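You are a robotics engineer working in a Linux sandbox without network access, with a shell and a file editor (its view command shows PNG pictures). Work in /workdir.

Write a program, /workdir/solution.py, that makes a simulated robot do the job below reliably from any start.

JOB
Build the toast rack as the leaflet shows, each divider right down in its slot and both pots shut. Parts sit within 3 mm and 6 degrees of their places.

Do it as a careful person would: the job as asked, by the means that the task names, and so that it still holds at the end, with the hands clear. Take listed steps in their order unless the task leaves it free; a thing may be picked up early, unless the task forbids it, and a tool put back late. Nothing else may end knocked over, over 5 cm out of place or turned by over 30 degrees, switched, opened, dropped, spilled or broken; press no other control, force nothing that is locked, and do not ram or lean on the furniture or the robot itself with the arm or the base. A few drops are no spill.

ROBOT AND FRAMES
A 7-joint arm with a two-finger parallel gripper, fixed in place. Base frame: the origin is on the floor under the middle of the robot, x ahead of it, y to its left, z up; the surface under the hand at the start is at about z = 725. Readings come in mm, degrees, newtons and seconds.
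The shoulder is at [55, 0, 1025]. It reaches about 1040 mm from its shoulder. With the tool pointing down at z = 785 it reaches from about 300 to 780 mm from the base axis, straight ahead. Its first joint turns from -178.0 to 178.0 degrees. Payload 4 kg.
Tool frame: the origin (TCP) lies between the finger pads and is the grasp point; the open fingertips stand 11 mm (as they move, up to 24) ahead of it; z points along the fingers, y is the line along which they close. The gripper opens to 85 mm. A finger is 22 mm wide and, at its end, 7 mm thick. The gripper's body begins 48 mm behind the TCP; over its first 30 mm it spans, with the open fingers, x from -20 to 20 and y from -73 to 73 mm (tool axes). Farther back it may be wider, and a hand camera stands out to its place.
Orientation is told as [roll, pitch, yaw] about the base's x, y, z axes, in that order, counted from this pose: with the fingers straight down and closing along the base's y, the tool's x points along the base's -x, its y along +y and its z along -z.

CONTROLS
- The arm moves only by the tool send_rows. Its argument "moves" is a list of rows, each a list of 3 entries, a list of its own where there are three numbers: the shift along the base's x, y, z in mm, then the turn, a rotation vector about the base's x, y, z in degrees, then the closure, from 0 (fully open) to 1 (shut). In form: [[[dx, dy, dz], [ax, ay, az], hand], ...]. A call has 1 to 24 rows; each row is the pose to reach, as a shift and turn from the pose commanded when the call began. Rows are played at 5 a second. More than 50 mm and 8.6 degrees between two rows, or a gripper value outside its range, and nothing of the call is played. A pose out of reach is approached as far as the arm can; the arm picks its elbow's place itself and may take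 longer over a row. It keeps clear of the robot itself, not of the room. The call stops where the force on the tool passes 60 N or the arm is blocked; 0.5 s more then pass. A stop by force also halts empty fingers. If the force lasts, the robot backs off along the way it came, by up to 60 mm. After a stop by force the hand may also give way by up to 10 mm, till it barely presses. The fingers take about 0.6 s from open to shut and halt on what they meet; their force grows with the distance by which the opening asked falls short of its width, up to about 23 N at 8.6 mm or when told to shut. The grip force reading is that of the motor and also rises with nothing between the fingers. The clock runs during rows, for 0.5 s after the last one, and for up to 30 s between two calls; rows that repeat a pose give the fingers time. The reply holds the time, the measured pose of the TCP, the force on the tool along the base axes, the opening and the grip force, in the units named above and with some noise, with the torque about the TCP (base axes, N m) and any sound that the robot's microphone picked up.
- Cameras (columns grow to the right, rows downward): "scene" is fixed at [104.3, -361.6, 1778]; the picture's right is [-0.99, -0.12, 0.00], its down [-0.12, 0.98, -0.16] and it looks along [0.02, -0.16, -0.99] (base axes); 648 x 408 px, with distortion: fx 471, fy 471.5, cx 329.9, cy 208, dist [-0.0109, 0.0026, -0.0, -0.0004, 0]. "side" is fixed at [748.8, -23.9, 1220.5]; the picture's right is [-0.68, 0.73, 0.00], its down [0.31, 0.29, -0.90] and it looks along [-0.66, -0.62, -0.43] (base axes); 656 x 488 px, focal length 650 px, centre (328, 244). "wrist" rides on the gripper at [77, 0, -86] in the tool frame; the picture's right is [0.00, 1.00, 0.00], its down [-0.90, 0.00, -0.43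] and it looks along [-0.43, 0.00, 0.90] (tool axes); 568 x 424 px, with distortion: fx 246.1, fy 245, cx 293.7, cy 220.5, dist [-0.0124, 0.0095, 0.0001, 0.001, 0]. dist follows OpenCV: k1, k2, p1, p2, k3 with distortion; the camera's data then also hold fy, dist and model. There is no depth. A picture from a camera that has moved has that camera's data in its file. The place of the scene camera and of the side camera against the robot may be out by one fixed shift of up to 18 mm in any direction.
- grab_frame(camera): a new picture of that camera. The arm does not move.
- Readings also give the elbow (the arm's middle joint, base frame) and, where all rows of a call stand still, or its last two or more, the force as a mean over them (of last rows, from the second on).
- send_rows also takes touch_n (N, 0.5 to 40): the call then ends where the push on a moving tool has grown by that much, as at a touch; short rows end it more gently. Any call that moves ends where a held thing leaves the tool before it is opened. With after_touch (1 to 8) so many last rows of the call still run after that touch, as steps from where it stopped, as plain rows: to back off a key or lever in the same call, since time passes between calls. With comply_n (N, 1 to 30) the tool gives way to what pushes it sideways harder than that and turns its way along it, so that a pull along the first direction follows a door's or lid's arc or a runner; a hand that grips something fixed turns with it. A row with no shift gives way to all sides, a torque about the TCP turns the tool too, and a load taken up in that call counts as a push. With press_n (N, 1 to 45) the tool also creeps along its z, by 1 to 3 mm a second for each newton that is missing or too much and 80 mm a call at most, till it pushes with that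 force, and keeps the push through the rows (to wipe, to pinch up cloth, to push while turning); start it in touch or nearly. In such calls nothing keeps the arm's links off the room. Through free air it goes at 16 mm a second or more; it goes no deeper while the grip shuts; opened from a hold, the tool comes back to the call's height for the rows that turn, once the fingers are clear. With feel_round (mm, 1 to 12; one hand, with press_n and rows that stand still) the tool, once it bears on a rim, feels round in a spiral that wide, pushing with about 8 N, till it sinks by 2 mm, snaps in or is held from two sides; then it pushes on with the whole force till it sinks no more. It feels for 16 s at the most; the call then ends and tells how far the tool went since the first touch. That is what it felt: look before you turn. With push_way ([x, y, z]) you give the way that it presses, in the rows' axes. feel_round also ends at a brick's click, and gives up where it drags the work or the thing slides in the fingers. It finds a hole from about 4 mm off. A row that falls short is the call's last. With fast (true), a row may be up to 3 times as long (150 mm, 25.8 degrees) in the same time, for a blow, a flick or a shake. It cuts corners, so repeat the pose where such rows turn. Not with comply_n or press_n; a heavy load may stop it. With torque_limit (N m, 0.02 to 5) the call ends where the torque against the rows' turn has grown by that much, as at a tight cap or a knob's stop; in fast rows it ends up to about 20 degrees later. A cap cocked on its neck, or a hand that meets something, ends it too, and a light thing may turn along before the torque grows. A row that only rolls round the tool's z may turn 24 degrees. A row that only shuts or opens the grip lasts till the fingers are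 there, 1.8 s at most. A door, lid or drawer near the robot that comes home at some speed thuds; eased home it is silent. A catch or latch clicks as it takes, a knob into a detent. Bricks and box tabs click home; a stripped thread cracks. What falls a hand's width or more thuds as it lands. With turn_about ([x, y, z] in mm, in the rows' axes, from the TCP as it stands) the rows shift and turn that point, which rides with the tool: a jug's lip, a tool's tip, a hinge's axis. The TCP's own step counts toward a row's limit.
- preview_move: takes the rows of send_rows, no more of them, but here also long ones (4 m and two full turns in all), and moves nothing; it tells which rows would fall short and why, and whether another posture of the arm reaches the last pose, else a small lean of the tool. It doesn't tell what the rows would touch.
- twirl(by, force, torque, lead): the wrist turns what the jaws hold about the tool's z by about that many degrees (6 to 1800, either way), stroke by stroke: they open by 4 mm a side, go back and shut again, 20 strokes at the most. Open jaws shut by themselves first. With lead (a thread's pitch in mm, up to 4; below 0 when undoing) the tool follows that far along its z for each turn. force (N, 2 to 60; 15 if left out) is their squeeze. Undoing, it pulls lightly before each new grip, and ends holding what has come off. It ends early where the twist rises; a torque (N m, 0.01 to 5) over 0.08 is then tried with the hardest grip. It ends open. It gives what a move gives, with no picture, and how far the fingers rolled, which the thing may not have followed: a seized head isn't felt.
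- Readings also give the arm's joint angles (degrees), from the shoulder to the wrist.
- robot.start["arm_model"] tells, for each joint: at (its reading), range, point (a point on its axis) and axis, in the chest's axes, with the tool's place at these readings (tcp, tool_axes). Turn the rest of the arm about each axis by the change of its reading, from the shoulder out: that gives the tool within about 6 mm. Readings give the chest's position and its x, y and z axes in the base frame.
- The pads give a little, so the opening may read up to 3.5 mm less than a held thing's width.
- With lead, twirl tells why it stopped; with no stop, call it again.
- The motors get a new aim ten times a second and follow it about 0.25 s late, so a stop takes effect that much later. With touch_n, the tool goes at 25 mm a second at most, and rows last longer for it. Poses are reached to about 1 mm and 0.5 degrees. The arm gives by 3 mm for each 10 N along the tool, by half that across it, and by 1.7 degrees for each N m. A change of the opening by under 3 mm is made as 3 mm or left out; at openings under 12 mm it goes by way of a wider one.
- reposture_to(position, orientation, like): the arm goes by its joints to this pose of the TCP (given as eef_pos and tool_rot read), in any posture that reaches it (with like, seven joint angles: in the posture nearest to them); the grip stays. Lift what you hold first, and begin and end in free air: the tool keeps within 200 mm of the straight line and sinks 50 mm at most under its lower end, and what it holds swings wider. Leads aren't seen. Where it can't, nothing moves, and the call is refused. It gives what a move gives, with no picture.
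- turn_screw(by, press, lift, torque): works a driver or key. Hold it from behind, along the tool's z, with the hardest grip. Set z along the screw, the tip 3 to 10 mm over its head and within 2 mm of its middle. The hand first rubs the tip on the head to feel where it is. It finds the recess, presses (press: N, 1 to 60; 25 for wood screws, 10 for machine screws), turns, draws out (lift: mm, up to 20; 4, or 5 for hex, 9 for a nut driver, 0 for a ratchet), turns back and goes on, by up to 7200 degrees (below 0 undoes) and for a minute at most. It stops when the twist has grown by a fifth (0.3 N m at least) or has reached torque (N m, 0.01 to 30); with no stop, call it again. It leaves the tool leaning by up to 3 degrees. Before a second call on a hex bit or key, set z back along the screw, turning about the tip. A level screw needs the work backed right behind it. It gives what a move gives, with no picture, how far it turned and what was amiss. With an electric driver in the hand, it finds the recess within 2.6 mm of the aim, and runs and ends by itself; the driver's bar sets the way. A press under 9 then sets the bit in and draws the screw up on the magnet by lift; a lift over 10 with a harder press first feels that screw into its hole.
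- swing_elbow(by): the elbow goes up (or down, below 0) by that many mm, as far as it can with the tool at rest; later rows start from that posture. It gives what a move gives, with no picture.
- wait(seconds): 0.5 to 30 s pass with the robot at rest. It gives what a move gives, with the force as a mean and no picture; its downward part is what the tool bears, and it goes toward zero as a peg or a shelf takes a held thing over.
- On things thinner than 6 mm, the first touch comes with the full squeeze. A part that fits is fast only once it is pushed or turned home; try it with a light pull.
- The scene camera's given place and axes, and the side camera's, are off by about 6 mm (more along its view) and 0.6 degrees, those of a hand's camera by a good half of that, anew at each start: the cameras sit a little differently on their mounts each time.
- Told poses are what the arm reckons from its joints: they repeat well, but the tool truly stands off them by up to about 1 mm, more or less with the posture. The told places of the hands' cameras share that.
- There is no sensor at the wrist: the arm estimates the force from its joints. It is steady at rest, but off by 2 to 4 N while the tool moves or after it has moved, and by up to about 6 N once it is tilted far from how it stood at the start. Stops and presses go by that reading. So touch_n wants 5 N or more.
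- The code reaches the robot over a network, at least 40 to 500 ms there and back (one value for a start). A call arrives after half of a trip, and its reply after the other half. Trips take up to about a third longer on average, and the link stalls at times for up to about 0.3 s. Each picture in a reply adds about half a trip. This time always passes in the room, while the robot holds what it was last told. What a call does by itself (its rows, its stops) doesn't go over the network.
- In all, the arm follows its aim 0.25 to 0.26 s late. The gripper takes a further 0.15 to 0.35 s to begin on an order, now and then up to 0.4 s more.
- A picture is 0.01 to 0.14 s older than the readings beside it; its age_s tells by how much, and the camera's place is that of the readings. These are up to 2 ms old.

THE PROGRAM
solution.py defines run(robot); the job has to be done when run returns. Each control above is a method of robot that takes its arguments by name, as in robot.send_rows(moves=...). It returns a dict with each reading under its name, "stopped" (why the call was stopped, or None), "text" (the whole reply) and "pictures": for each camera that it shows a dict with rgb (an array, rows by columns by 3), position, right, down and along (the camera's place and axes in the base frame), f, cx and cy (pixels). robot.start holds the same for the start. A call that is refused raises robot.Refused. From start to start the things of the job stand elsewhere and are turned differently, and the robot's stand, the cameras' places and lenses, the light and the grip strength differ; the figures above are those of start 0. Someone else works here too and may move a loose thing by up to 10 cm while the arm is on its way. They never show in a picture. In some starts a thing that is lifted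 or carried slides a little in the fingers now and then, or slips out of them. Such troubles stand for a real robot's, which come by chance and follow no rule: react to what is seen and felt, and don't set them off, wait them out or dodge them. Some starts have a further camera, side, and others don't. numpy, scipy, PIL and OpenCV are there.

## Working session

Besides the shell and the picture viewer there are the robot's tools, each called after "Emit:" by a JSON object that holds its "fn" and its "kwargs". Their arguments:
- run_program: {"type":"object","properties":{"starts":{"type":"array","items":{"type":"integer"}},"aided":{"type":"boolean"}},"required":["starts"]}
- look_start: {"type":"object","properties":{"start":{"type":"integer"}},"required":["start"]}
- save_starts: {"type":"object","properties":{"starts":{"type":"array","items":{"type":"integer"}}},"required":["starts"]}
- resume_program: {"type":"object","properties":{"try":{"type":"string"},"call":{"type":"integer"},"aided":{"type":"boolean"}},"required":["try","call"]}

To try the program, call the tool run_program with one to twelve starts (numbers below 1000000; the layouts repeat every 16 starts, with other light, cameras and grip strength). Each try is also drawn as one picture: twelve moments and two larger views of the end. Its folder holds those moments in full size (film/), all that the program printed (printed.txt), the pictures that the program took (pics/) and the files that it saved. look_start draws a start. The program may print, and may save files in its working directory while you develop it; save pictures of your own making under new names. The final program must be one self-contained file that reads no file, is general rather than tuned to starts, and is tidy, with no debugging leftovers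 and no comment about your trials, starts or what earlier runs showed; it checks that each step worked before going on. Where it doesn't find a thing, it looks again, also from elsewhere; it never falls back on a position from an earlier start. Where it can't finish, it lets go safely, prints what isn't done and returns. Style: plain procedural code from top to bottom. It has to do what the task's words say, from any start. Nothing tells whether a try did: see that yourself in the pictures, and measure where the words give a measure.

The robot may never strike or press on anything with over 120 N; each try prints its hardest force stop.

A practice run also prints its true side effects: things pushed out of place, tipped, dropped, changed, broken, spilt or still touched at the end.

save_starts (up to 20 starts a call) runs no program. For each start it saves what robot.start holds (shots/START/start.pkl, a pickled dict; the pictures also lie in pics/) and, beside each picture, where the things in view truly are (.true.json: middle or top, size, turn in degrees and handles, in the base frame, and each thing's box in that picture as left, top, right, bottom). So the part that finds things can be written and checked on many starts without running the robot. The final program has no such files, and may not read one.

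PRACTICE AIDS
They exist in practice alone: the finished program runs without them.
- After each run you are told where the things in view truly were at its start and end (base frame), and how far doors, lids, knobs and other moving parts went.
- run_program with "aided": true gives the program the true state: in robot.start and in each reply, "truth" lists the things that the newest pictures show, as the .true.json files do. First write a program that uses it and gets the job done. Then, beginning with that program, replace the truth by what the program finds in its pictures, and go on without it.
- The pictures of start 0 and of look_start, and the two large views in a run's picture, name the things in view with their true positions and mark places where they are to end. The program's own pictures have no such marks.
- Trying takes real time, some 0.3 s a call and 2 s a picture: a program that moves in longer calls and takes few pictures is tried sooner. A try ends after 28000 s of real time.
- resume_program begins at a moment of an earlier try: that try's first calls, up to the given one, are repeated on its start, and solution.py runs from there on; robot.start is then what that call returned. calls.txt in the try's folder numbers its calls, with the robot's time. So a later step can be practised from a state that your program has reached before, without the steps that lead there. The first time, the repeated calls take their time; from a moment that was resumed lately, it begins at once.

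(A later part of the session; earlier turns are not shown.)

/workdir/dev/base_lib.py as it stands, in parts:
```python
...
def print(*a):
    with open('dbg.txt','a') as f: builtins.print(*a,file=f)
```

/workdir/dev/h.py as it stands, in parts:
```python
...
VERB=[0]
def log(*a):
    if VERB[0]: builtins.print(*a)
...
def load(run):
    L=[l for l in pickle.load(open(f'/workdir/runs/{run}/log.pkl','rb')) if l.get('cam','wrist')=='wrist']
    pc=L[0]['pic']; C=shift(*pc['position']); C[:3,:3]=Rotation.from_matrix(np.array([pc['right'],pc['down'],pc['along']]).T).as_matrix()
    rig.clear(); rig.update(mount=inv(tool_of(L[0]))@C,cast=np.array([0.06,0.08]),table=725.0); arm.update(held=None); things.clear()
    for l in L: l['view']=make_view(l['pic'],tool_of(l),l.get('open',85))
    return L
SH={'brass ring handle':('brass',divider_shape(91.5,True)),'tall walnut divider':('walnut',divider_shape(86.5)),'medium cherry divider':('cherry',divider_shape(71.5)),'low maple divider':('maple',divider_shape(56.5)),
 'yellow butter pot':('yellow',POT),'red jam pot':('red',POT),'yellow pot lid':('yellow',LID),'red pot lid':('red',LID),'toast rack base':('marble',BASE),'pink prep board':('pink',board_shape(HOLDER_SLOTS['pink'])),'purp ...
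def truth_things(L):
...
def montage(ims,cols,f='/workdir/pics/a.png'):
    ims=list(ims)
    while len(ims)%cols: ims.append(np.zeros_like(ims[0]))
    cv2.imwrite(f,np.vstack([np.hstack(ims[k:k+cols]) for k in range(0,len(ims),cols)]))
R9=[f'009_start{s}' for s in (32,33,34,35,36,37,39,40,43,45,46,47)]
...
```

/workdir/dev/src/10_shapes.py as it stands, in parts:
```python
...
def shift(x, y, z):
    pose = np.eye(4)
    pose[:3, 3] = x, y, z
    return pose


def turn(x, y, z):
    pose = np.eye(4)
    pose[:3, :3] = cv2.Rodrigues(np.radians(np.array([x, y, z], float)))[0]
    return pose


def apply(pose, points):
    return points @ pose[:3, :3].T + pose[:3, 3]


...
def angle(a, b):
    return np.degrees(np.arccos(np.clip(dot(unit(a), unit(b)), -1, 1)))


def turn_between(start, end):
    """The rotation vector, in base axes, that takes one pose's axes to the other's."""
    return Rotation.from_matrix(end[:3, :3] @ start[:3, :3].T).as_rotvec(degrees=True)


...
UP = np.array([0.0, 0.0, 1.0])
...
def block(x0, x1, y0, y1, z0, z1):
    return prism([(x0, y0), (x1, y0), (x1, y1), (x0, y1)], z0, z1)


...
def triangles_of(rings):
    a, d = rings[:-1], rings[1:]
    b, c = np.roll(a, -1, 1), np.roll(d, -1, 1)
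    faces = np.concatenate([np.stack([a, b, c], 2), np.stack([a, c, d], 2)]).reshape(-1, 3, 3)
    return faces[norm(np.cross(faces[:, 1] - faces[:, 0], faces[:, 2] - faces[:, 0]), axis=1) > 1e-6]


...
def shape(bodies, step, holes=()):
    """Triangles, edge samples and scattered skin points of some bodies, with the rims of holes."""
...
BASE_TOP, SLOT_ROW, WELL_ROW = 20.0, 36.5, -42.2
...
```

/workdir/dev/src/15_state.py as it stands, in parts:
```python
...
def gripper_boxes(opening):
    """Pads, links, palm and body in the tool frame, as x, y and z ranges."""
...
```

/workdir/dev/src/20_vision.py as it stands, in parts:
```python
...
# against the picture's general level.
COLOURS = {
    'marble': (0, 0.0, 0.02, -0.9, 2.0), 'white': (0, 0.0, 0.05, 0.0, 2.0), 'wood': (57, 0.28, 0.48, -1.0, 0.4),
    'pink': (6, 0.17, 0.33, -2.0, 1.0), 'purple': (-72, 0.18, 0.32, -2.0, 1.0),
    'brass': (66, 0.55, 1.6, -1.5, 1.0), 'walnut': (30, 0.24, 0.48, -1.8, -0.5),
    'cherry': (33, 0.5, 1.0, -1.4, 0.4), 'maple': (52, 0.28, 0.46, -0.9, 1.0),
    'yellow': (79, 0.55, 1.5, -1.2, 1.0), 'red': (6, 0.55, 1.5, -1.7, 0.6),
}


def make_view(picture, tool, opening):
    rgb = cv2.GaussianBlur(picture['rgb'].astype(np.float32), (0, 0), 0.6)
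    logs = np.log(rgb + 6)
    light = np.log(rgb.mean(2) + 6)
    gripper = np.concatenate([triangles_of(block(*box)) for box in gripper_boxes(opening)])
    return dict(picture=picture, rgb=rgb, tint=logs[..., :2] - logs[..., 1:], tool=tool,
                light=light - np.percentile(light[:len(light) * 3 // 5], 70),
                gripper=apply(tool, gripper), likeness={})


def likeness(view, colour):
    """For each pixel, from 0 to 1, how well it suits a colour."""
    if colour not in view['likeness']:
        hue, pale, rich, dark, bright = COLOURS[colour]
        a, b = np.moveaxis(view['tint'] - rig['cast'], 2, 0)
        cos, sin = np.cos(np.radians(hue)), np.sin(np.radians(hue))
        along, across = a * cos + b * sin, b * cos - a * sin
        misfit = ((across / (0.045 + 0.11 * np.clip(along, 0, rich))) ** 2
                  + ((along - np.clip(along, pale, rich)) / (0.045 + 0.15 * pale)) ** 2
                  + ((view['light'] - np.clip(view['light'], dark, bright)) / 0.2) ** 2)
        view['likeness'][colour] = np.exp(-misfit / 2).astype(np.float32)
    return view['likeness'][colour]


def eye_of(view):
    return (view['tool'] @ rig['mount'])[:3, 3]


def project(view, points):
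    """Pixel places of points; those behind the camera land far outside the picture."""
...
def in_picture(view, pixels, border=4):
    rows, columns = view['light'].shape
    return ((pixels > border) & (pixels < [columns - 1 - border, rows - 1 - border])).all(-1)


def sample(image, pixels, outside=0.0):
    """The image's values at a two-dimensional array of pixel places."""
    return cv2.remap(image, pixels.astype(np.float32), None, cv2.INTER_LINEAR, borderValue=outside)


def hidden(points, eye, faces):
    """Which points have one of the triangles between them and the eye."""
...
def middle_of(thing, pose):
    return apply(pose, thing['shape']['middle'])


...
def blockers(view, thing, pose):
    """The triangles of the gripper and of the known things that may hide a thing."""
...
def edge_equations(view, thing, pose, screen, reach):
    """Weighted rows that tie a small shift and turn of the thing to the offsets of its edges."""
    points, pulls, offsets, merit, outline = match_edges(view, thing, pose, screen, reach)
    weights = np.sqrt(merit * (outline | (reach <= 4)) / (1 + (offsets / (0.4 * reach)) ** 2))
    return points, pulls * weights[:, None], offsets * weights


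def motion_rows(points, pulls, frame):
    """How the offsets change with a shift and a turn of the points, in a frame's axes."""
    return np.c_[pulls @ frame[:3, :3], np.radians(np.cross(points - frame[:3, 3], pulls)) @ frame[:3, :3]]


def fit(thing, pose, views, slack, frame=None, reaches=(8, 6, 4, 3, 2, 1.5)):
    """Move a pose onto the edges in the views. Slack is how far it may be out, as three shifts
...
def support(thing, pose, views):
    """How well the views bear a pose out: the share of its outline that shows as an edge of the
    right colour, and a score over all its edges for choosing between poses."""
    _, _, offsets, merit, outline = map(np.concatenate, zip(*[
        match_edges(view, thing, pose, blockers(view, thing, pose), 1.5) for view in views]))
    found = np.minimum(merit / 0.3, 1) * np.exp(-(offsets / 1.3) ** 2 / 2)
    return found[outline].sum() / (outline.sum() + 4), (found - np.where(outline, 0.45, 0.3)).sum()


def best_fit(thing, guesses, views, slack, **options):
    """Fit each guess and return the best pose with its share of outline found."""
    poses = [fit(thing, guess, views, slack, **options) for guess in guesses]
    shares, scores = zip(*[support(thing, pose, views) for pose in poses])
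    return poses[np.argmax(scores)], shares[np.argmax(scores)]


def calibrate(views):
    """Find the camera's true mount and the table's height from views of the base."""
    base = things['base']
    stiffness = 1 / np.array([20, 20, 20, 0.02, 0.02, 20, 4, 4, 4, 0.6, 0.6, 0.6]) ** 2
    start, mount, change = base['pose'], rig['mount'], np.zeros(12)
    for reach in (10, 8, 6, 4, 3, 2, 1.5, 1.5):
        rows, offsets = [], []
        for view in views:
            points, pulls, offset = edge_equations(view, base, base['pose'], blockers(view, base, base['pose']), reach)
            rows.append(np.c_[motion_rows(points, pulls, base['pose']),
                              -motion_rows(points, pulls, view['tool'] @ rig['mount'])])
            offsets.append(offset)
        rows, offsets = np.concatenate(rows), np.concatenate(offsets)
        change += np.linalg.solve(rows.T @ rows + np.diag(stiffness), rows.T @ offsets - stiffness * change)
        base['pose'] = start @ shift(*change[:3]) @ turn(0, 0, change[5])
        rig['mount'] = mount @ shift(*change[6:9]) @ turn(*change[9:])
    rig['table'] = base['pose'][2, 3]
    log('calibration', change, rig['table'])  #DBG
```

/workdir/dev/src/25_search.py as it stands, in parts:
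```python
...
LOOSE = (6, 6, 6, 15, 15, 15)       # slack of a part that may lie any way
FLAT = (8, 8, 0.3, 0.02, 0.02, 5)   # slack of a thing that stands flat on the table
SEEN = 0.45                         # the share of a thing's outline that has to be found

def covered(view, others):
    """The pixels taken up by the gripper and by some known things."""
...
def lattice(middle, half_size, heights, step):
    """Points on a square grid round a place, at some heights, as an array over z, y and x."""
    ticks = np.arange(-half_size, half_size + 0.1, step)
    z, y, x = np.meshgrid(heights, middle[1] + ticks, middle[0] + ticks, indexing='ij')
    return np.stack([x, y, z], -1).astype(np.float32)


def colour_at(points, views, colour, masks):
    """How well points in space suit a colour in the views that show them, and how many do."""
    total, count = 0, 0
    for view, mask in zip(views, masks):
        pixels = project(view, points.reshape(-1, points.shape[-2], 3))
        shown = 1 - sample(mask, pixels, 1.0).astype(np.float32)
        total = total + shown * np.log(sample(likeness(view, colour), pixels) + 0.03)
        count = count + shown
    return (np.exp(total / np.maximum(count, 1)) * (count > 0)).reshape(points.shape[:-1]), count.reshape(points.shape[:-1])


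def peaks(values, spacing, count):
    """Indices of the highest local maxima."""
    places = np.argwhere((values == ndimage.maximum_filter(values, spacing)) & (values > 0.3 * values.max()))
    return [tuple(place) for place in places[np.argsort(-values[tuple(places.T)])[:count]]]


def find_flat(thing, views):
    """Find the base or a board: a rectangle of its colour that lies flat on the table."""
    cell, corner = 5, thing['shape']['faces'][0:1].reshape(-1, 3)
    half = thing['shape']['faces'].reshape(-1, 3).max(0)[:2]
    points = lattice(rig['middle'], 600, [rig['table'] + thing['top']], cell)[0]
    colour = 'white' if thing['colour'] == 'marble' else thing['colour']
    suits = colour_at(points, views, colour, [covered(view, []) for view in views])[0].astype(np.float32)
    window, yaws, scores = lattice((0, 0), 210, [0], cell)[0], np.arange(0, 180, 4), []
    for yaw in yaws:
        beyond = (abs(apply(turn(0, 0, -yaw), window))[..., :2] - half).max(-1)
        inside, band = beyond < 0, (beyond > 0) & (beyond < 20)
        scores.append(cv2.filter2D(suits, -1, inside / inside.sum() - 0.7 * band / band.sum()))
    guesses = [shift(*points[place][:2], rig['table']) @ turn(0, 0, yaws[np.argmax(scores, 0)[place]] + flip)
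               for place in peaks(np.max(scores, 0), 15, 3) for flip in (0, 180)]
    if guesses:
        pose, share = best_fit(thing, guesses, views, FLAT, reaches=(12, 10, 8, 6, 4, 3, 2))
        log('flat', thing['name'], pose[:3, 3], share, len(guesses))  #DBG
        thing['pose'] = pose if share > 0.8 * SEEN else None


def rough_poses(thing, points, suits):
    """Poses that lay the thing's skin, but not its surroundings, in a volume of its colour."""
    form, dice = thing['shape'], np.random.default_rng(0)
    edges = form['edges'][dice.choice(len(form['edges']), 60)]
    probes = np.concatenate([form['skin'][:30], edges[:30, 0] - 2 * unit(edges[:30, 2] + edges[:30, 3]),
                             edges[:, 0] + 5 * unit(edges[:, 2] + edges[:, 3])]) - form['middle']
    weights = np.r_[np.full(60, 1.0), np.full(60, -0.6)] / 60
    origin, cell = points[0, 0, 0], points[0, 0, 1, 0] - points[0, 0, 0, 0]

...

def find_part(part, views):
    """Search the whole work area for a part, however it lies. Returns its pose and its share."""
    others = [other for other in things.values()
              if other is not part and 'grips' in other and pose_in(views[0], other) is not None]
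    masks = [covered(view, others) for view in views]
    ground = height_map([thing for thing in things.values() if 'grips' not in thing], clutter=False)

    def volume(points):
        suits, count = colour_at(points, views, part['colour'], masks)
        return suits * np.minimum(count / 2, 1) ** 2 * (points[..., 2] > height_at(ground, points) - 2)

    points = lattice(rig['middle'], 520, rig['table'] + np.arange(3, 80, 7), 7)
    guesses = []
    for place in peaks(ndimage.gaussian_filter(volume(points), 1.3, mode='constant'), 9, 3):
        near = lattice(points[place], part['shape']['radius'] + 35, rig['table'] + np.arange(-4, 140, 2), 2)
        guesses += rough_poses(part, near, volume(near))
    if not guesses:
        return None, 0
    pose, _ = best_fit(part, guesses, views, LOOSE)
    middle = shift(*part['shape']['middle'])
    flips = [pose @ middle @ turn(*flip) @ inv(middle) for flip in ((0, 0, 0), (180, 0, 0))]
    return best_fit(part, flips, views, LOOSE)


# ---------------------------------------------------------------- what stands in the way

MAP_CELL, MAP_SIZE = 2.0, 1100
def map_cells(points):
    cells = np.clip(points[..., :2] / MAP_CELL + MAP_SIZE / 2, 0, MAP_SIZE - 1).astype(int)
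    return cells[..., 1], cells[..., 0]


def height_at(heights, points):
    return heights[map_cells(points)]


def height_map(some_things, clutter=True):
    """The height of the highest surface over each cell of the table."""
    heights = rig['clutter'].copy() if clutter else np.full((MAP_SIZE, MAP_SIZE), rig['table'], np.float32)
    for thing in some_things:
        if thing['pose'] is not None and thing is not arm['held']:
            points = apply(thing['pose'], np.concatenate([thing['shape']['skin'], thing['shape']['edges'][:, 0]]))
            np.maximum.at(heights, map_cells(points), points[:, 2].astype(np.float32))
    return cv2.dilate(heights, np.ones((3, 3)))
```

View /workdir/pics/a.png

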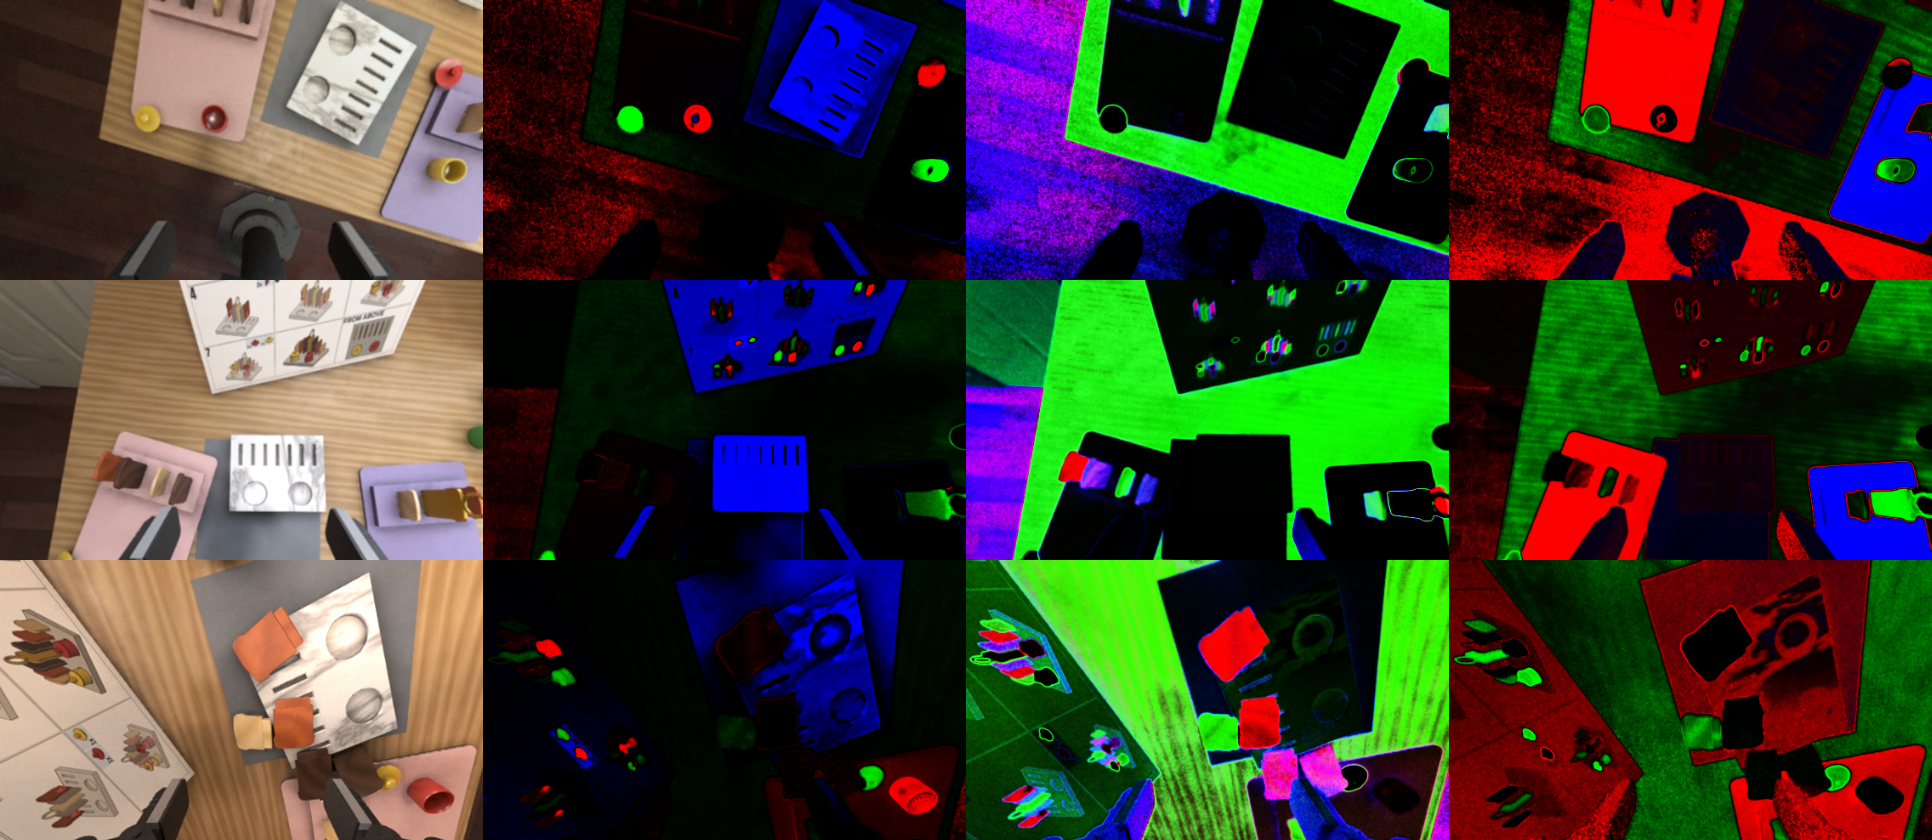

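```bash
cd /workdir/dev && python - <<'E'
s=open('src/20_vision.py').read()
a=s.index("COLOURS = {"); b=s.index("def eye_of")
s=s[:a]+'''COLOURS = {
    'marble': (0, 0.0, 0.02, -0.9, 2.0), 'mat': (-100, 0.0, 0.1, -1.2, -0.4),
    'pink': (6, 0.17, 0.33, -2.0, 1.0), 'purple': (-72, 0.18, 0.32, -2.0, 1.0),
    'brass': (66, 0.55, 1.6, -1.5, 1.0), 'walnut': (30, 0.24, 0.46, -1.8, -0.5),
    'cherry': (33, 0.56, 1.0, -1.4, 0.4), 'maple': (52, 0.28, 0.46, -0.9, 1.0),
    'yellow': (79, 0.55, 1.5, -1.2, 1.0), 'red': (6, 0.55, 1.5, -1.7, 0.6),
    'table': (56, 0.28, 0.46, -0.9, 0.6),
}


def make_view(picture, tool, opening):
    rgb = cv2.GaussianBlur(picture['rgb'].astype(np.float32), (0, 0), 0.6)
    logs = np.log(rgb + 6)
    light = np.log(rgb.mean(2) + 6)
    gripper = np.concatenate([triangles_of(block(*box)) for box in gripper_boxes(opening)])
    return dict(picture=picture, rgb=rgb, tint=logs[..., :2] - logs[..., 1:], tool=tool,
                light=light - np.percentile(light[:len(light) * 3 // 5], 70),
                gripper=apply(tool, gripper), likeness={})


def likeness(view, colour):
    """For each pixel, from 0 to 1, how well it suits a colour, and suits it better than the others."""
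    if not view['likeness']:
        a, b = (np.moveaxis(view['tint'], 2, 0) - rig['cast'][:, None, None]).astype(np.float32)
        misfits = {}
        for name, (hue, pale, rich, dark, bright) in COLOURS.items():
            cos, sin = np.float32([np.cos(np.radians(hue)), np.sin(np.radians(hue))])
            along, across = a * cos + b * sin, b * cos - a * sin
            misfits[name] = ((across / (0.045 + 0.11 * np.clip(along, 0, rich))) ** 2
                             + ((along - np.clip(along, pale, rich)) / (0.045 + 0.15 * pale)) ** 2
                             + ((view['light'] - np.clip(view['light'], dark, bright)) / 0.2) ** 2)
        least = np.min(list(misfits.values()), 0)
        view['likeness'] = {name: np.exp(0.4 * least - 0.8 * misfit) for name, misfit in misfits.items()}
    return view['likeness'][colour]


'''+s[b:]
s=s.replace("np.exp(-(offsets / 1.3) ** 2 / 2)","np.exp(-(offsets / 1.0) ** 2 / 2)")
a=s.index("def calibrate(")
s=s[:a]+'''def calibrate(thing, views):
    """Find the camera's true mount and the table's height from views of a thing that stands flat."""
    stiffness = 1 / np.array([20, 20, 10, 0.02, 0.02, 20, 4, 4, 4, 0.6, 0.6, 0.6]) ** 2
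    start, mount, change = thing['pose'], rig['mount'], np.zeros(12)
    for reach in (10, 8, 6, 4, 3, 2, 1.5, 1.5):
        rows, offsets = [], []
        for view in views:
            screen = blockers(view, thing, thing['pose'])
            points, pulls, offset = edge_equations(view, thing, thing['pose'], screen, reach)
            rows.append(np.c_[motion_rows(points, pulls, thing['pose']),
                              -motion_rows(points, pulls, view['tool'] @ rig['mount'])])
            offsets.append(offset)
        rows, offsets = np.concatenate(rows), np.concatenate(offsets)
        change += np.linalg.solve(rows.T @ rows + np.diag(stiffness), rows.T @ offsets - stiffness * change)
        thing['pose'] = start @ shift(*change[:3]) @ turn(0, 0, change[5])
        rig['mount'] = mount @ shift(*change[6:9]) @ turn(*change[9:])
    rig['table'] = thing['pose'][2, 3]
    log('calibration', change, rig['table'])  #DBG


def balance_colours(views):
    """Take the camera's colour cast from the white top of the base."""
    top = apply(things['base']['pose'], lattice((0, 0), 70, [BASE_TOP], 5)[0])
    tints = [sample(view['tint'], project(view, top), (np.nan, np.nan))[sample(covered(view, []), project(view, top), 1) == 0]
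             for view in views]
    rig['cast'] = np.nanmedian(np.concatenate(tints), 0)
    for view in views:
        view['likeness'] = {}


'''
open('src/20_vision.py','w').write(s)
s=open('src/25_search.py').read()
a=s.index("def colour_at("); b=s.index("def peaks")
s=s[:a]+'''def gather(points, views, images, masks):
    """The mean of the images where they show some points in space, and how many of them do."""
    total, count = 0, 0
    for view, image, mask in zip(views, images, masks):
        pixels = project(view, points.reshape(-1, points.shape[-2], 3))
        shown = 1 - sample(mask, pixels, 1).astype(np.float32)
        total, count = total + shown * sample(image.astype(np.float32), pixels), count + shown
    return (total / np.maximum(count, 1)).reshape(points.shape[:-1]), count.reshape(points.shape[:-1])


'''+s[b:]
a=s.index("def find_flat("); b=s.index("def rough_poses")
s=s[:a]+'''def find_flat(thing, views):
    """Find the base or a board: a bright rectangle of its colour that lies flat on the table."""
    points = lattice(rig['middle'], 560, [rig['table'] + thing['top']], 5)[0]
    images = [likeness(view, thing['colour']) * np.clip(1 + view['light'] / 0.5, 0, 1) for view in views]
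    suits = gather(points, views, images, [covered(view, []) for view in views])[0]
    half = thing['shape']['faces'].max((0, 1))[:2]
    window, yaws, scores = lattice((0, 0), 210, [0], 5)[0], np.arange(0, 180, 4), []
    for yaw in yaws:
        beyond = (abs(apply(turn(0, 0, -yaw), window))[..., :2] - half).max(-1)
        inside, band = beyond < 0, (beyond > 0) & (beyond < 20)
        scores.append(cv2.filter2D(suits, -1, inside / inside.sum() - band / band.sum()))
    guesses = [shift(*points[place][:2], rig['table']) @ turn(0, 0, yaws[np.argmax(scores, 0)[place]] + flip)
               for place in peaks(np.max(scores, 0), 15, 3) for flip in (0, 180)]
    pose, share = best_fit(thing, guesses, views, FLAT, reaches=(12, 10, 8, 6, 4, 3, 2))
    log('flat', thing['name'], pose[:3, 3], share, len(guesses))  #DBG
    thing['pose'] = pose if share > 0.7 * SEEN else None


'''+s[b:]
s=s.replace("""    places = np.argwhere((values == ndimage.maximum_filter(values, spacing)) & (values > 0.3 * values.max()))
""","""    places = np.argwhere((values == ndimage.maximum_filter(values, spacing)) & (values >= 0.4 * values.max()))
""")
a=s.index("def find_part("); b=s.index("# ---------------------------------------------------------------- what stands")
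s=s[:a]+'''def evidence(view, part):
    """Where a view shows a part's colour: with its highlights filled in, and without the bare table."""
    suits = likeness(view, part['colour'])
    if part['round']:
        return np.maximum(suits, ndimage.binary_fill_holes(suits > 0.5))
    table = likeness(view, 'table') * (1 - covered(view, known(FURNITURE)))
    level = cv2.blur(table * view['light'], (91, 91)) / (cv2.blur(table, (91, 91)) + 1e-3)
    return suits * (1 - table * np.clip(1.6 - (view['light'] - level) / 0.14, 0, 1))


def known(names):
    return [things[name] for name in names if things[name]['pose'] is not None or things[name] is arm['held']]


def nearest_views(point, views, count):
    """The closest of the views that show a point clear of the fingers."""
    showing = [view for view in views if in_picture(view, project(view, point), 15)
               and not hidden(point[None], eye_of(view), view['gripper'])[0]]
    return sorted(showing, key=lambda view: norm(eye_of(view) - point))[:count]


def find_part(part, views):
    """Search the whole work area for a part, however it lies. Returns its pose and its share."""
    masks = [covered(view, [other for other in known(PARTS) if other is not part]) for view in views]
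    images = [np.log(evidence(view, part) + 0.05) for view in views]
    ground = height_map(known(FURNITURE), np.where(rig['on_table'], rig['table'], np.inf), 1)

    def volume(points):
        suits, count = gather(points, views, images, masks)
        return np.exp(suits) * np.minimum(count / 2, 1) ** 2 * (points[..., 2] > height_at(ground, points) - 2)

    points = lattice(rig['middle'], 520, rig['table'] + np.arange(3, 80, 7), 7)
    finds = [(None, 0)]
    for place in peaks(ndimage.gaussian_filter(volume(points), 1.3, mode='constant'), 9, 3):
        close = nearest_views(points[place], views, 5)
        if len(close) > 1 and finds[-1][1] < SURE:
            near = lattice(points[place], part['shape']['radius'] + 35, rig['table'] + np.arange(-4, 140, 2), 2)
            guesses = rough_poses(part, near, volume(near))
            middle = part['shape']['middle']
            if part['round']:
                guesses += [shift(*middle_of(part, guesses[0])) @ rest @ shift(*-middle) for rest in part['rests']]
            pose, _ = best_fit(part, guesses, close, LOOSE)
            flips = [pose, pose @ shift(*middle) @ turn(180, 0, 0) @ shift(*-middle)]
            finds.append(best_fit(part, flips, close, LOOSE))
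            log('   search', part['name'], points[place], middle_of(part, finds[-1][0]), finds[-1][0][:3, 2], finds[-1][1])  #DBG
    return max(finds, key=lambda find: find[1])


'''+s[b:]
s=s.replace("SEEN = 0.45                         # the share of a thing's outline that has to be found","SEEN, SURE = 0.45, 0.65             # shares of a thing's outline found: enough, and beyond doubt")
a=s.index("def height_map(")
s=s[:a]+'''def height_map(some_things, floor, spread=3):
    """The height of the highest surface over each cell, widened over some cells."""
    heights = np.array(np.broadcast_to(floor, (MAP_SIZE, MAP_SIZE)), np.float32)
    for thing in some_things:
        if thing is not arm['held']:
            points = apply(thing['pose'], np.concatenate([thing['shape']['skin'], thing['shape']['edges'][:, 0]]))
            np.maximum.at(heights, map_cells(points), points[:, 2].astype(np.float32))
    return cv2.dilate(heights, np.ones((spread, spread)))


def map_table(views):
    """Map the table's extent, and the height to allow for whatever else stands on it.
    Such things are taken to be beaker-high, and large ones to rise like the leaning leaflet."""
    cell = 3 * MAP_CELL
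    points = lattice((0, 0), MAP_CELL * MAP_SIZE / 2, [rig['table']], cell)[0]
    masks = [covered(view, known(things)) for view in views]
    wood, count = gather(points, views, [likeness(view, 'table') for view in views], masks)
    mat = gather(points, views, [likeness(view, 'mat') for view in views], masks)[0]
    ours = height_at(height_map(known(things), 0, 15), points) > 0
    patches = ndimage.label(ndimage.binary_opening(wood > 0.5, iterations=2) | ours)[0]
    top = np.isin(patches, patches[ours]) & (patches > 0)
    extent = cv2.fillConvexPoly(np.zeros(top.shape, np.uint8), cv2.convexHull(np.argwhere(top)[:, ::-1]), 1) > 0
    taken = ndimage.binary_opening(extent & ~ours & (count > 0) & (wood + mat < 0.4), iterations=2)
    taken = ndimage.binary_closing(taken, iterations=4) & ~ours
    depth = ndimage.distance_transform_edt(taken | ~extent) * cell
    heights = rig['table'] + taken * np.clip(1.75 * depth, 95, 280)
    rig['clutter'], rig['on_table'] = (cv2.resize(layer.astype(np.float32), (MAP_SIZE, MAP_SIZE), interpolation=cv2.INTER_NEAREST)
                                       for layer in (heights, extent))


'''
open('src/25_search.py','w').write(s)
E
cat >> h.py <<'E'
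_tt2=truth_things
FURNITURE=[];PARTS=[]
def truth_things(L):
    out=_tt2(L)
    for n,t in out.items():
        if 'lid' in n: t['rests']=[np.eye(4)]+[turn(0,0,a)@turn(b,0,0) for a in (0,120,240) for b in (25,140)]
        elif 'pot' in n: t['rests']=[np.eye(4)]+[turn(0,0,a)@turn(90,0,0) for a in (0,45,90,135)]
    FURNITURE[:]=[n for n,t in out.items() if 'top' in t]; PARTS[:]=[n for n,t in out.items() if 'top' not in t]
    return out
E
cat > t7.py <<'E'
from h import *
VERB[0]=int(sys.argv[1]); ims=[]; G={}
for run in R9:
    L=load(run); T=truth_things(L); V=[l['view'] for l in L[1:]]; t0=time.time()
    rig['middle']=np.array(T['base']['t']['centre'])+[60,-40,0]; things.update({n:dict(t,pose=None) for n,t in T.items()})
    out=run
    def rep(t):
        if t['pose'] is None: return ' NONE '+t['name']
        e=(inv(T[t['name']]['pose'])@t['pose']); return f" | {norm(e[:2,3]):.1f} {turn_between(np.eye(4),e)[2]:.1f} s{support(t,t['pose'],V[:6])[0]:.2f}"
    b=things['base']; find_flat(b,V[:6]); out+=rep(b)
    if b["pose"] is None: print(out); continue
    balance_colours(V); calibrate(b,V); out+=rep(b)
    for n,t in things.items():
        if 'board' in n: find_flat(t,V[:6]); out+=rep(t)
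    print(out,round(time.time()-t0,1)); out='      '; t0=time.time()
    for n,t in things.items():
        if 'grips' in t and not t['round']: t['pose']=fit(t,T[n]['pose'],V,[2,2,1,1,1,2])
    map_table(V)
    for key in ('butter','jam','yellow pot lid','red pot lid'):
        t=[t for n,t in things.items() if key in n][0]; t['pose'],sh=find_part(t,V)
        out+=f" | {norm(middle_of(t,t['pose'])-t['t']['centre']):.1f} {angle(t['pose'][:3,2],UP):.0f}/{t['t']['tilt']} s{sh:.2f}"
    print(out,round(time.time()-t0,1)); map_table(V)
    H=height_map(known(things),rig['clutter'])-rig['table']; im=cv2.applyColorMap(np.clip(H+30*rig['on_table'],0,255).astype(np.uint8),cv2.COLORMAP_TURBO)
    ims.append(cv2.resize(im[:600,150:1100],None,fx=.45,fy=.45,interpolation=cv2.INTER_AREA)); G[run]=(dict(rig),{n:t['pose'] for n,t in things.items()})
montage(ims,4); pickle.dump(G,open('g9.pkl','wb'))
E
python t7.py 0 2>&1 | head -40
```

```text
009_start32 | 6.5 0.2 s0.45 | 0.4 0.5 s0.79 | 0.9 -0.0 s0.61 | 1.1 0.7 s0.58 5.6
       | 2.4 7/0 s0.59 | 1.3 4/0 s0.69 | 1.9 1/0 s0.72 | 3.8 2/0 s0.75 13.0
009_start33 NONE base
009_start34 | 1.8 0.1 s0.60 | 0.6 0.2 s0.81 | 0.8 0.5 s0.54 | 0.1 0.1 s0.61 5.4
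       | 1.4 5/0 s0.66 | 2.1 5/0 s0.64 | 0.7 21/20 s0.78 | 3.8 2/0 s0.77 11.8
009_start35 | 6.2 -0.0 s0.59 | 0.4 -0.3 s0.86 | 0.1 0.1 s0.61 | 0.3 -0.1 s0.57 4.0
       | 0.8 2/0 s0.73 | 2.7 3/0 s0.66 | 0.6 22/23 s0.72 | 1.4 19/19 s0.55 10.1
009_start36 NONE base
009_start37 | 4.4 0.6 s0.61 | 1.2 0.3 s0.85 | 1.3 0.7 s0.59 | 0.4 0.5 s0.56 5.0
       | 2.7 5/0 s0.59 | 3.5 175/0 s0.68 | 1.6 1/0 s0.75 | 2.2 4/0 s0.64 10.8
009_start39 | 3.5 -0.1 s0.49 | 1.6 -0.1 s0.73 | 1.0 -0.4 s0.64 | 1.9 0.3 s0.61 4.7
       | 1.6 6/0 s0.56 | 2.6 5/0 s0.66 | 1.9 1/0 s0.72 | 1.8 20/20 s0.78 9.2
009_start40 | 2.2 0.0 s0.63 | 0.6 -0.2 s0.80 | 0.9 0.2 s0.62 | 0.7 0.1 s0.62 3.9
       | 321.7 80/0 s0.63 | 2.9 3/0 s0.69 | 0.7 21/20 s0.77 | 0.4 20/20 s0.78 9.2
009_start43 NONE base
009_start45 | 4.7 -0.1 s0.51 | 0.5 -0.1 s0.88 | 0.7 -0.1 s0.65 | 0.9 0.0 s0.65 3.8
       | 1.2 4/0 s0.64 | 1.9 3/0 s0.66 | 1.2 1/0 s0.75 | 0.7 19/18 s0.71 9.4
009_start46 | 1.2 0.4 s0.42 | 0.3 0.5 s0.83 | 1.1 0.3 s0.64 | 0.9 0.4 s0.63 4.6
       | 2.8 5/0 s0.65 | 1.6 3/0 s0.76 | 1.8 21/20 s0.79 | 10.9 175/0 s0.67 9.4
009_start47 | 1.2 -0.0 s0.80 | 1.0 0.1 s0.87 | 0.3 -0.1 s0.58 | 0.9 0.1 s0.64 4.0
       | 0.7 14/15 s0.87 | 2.8 4/0 s0.66 | 1.3 20/20 s0.76 | 1.9 4/0 s0.75 8.3
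```

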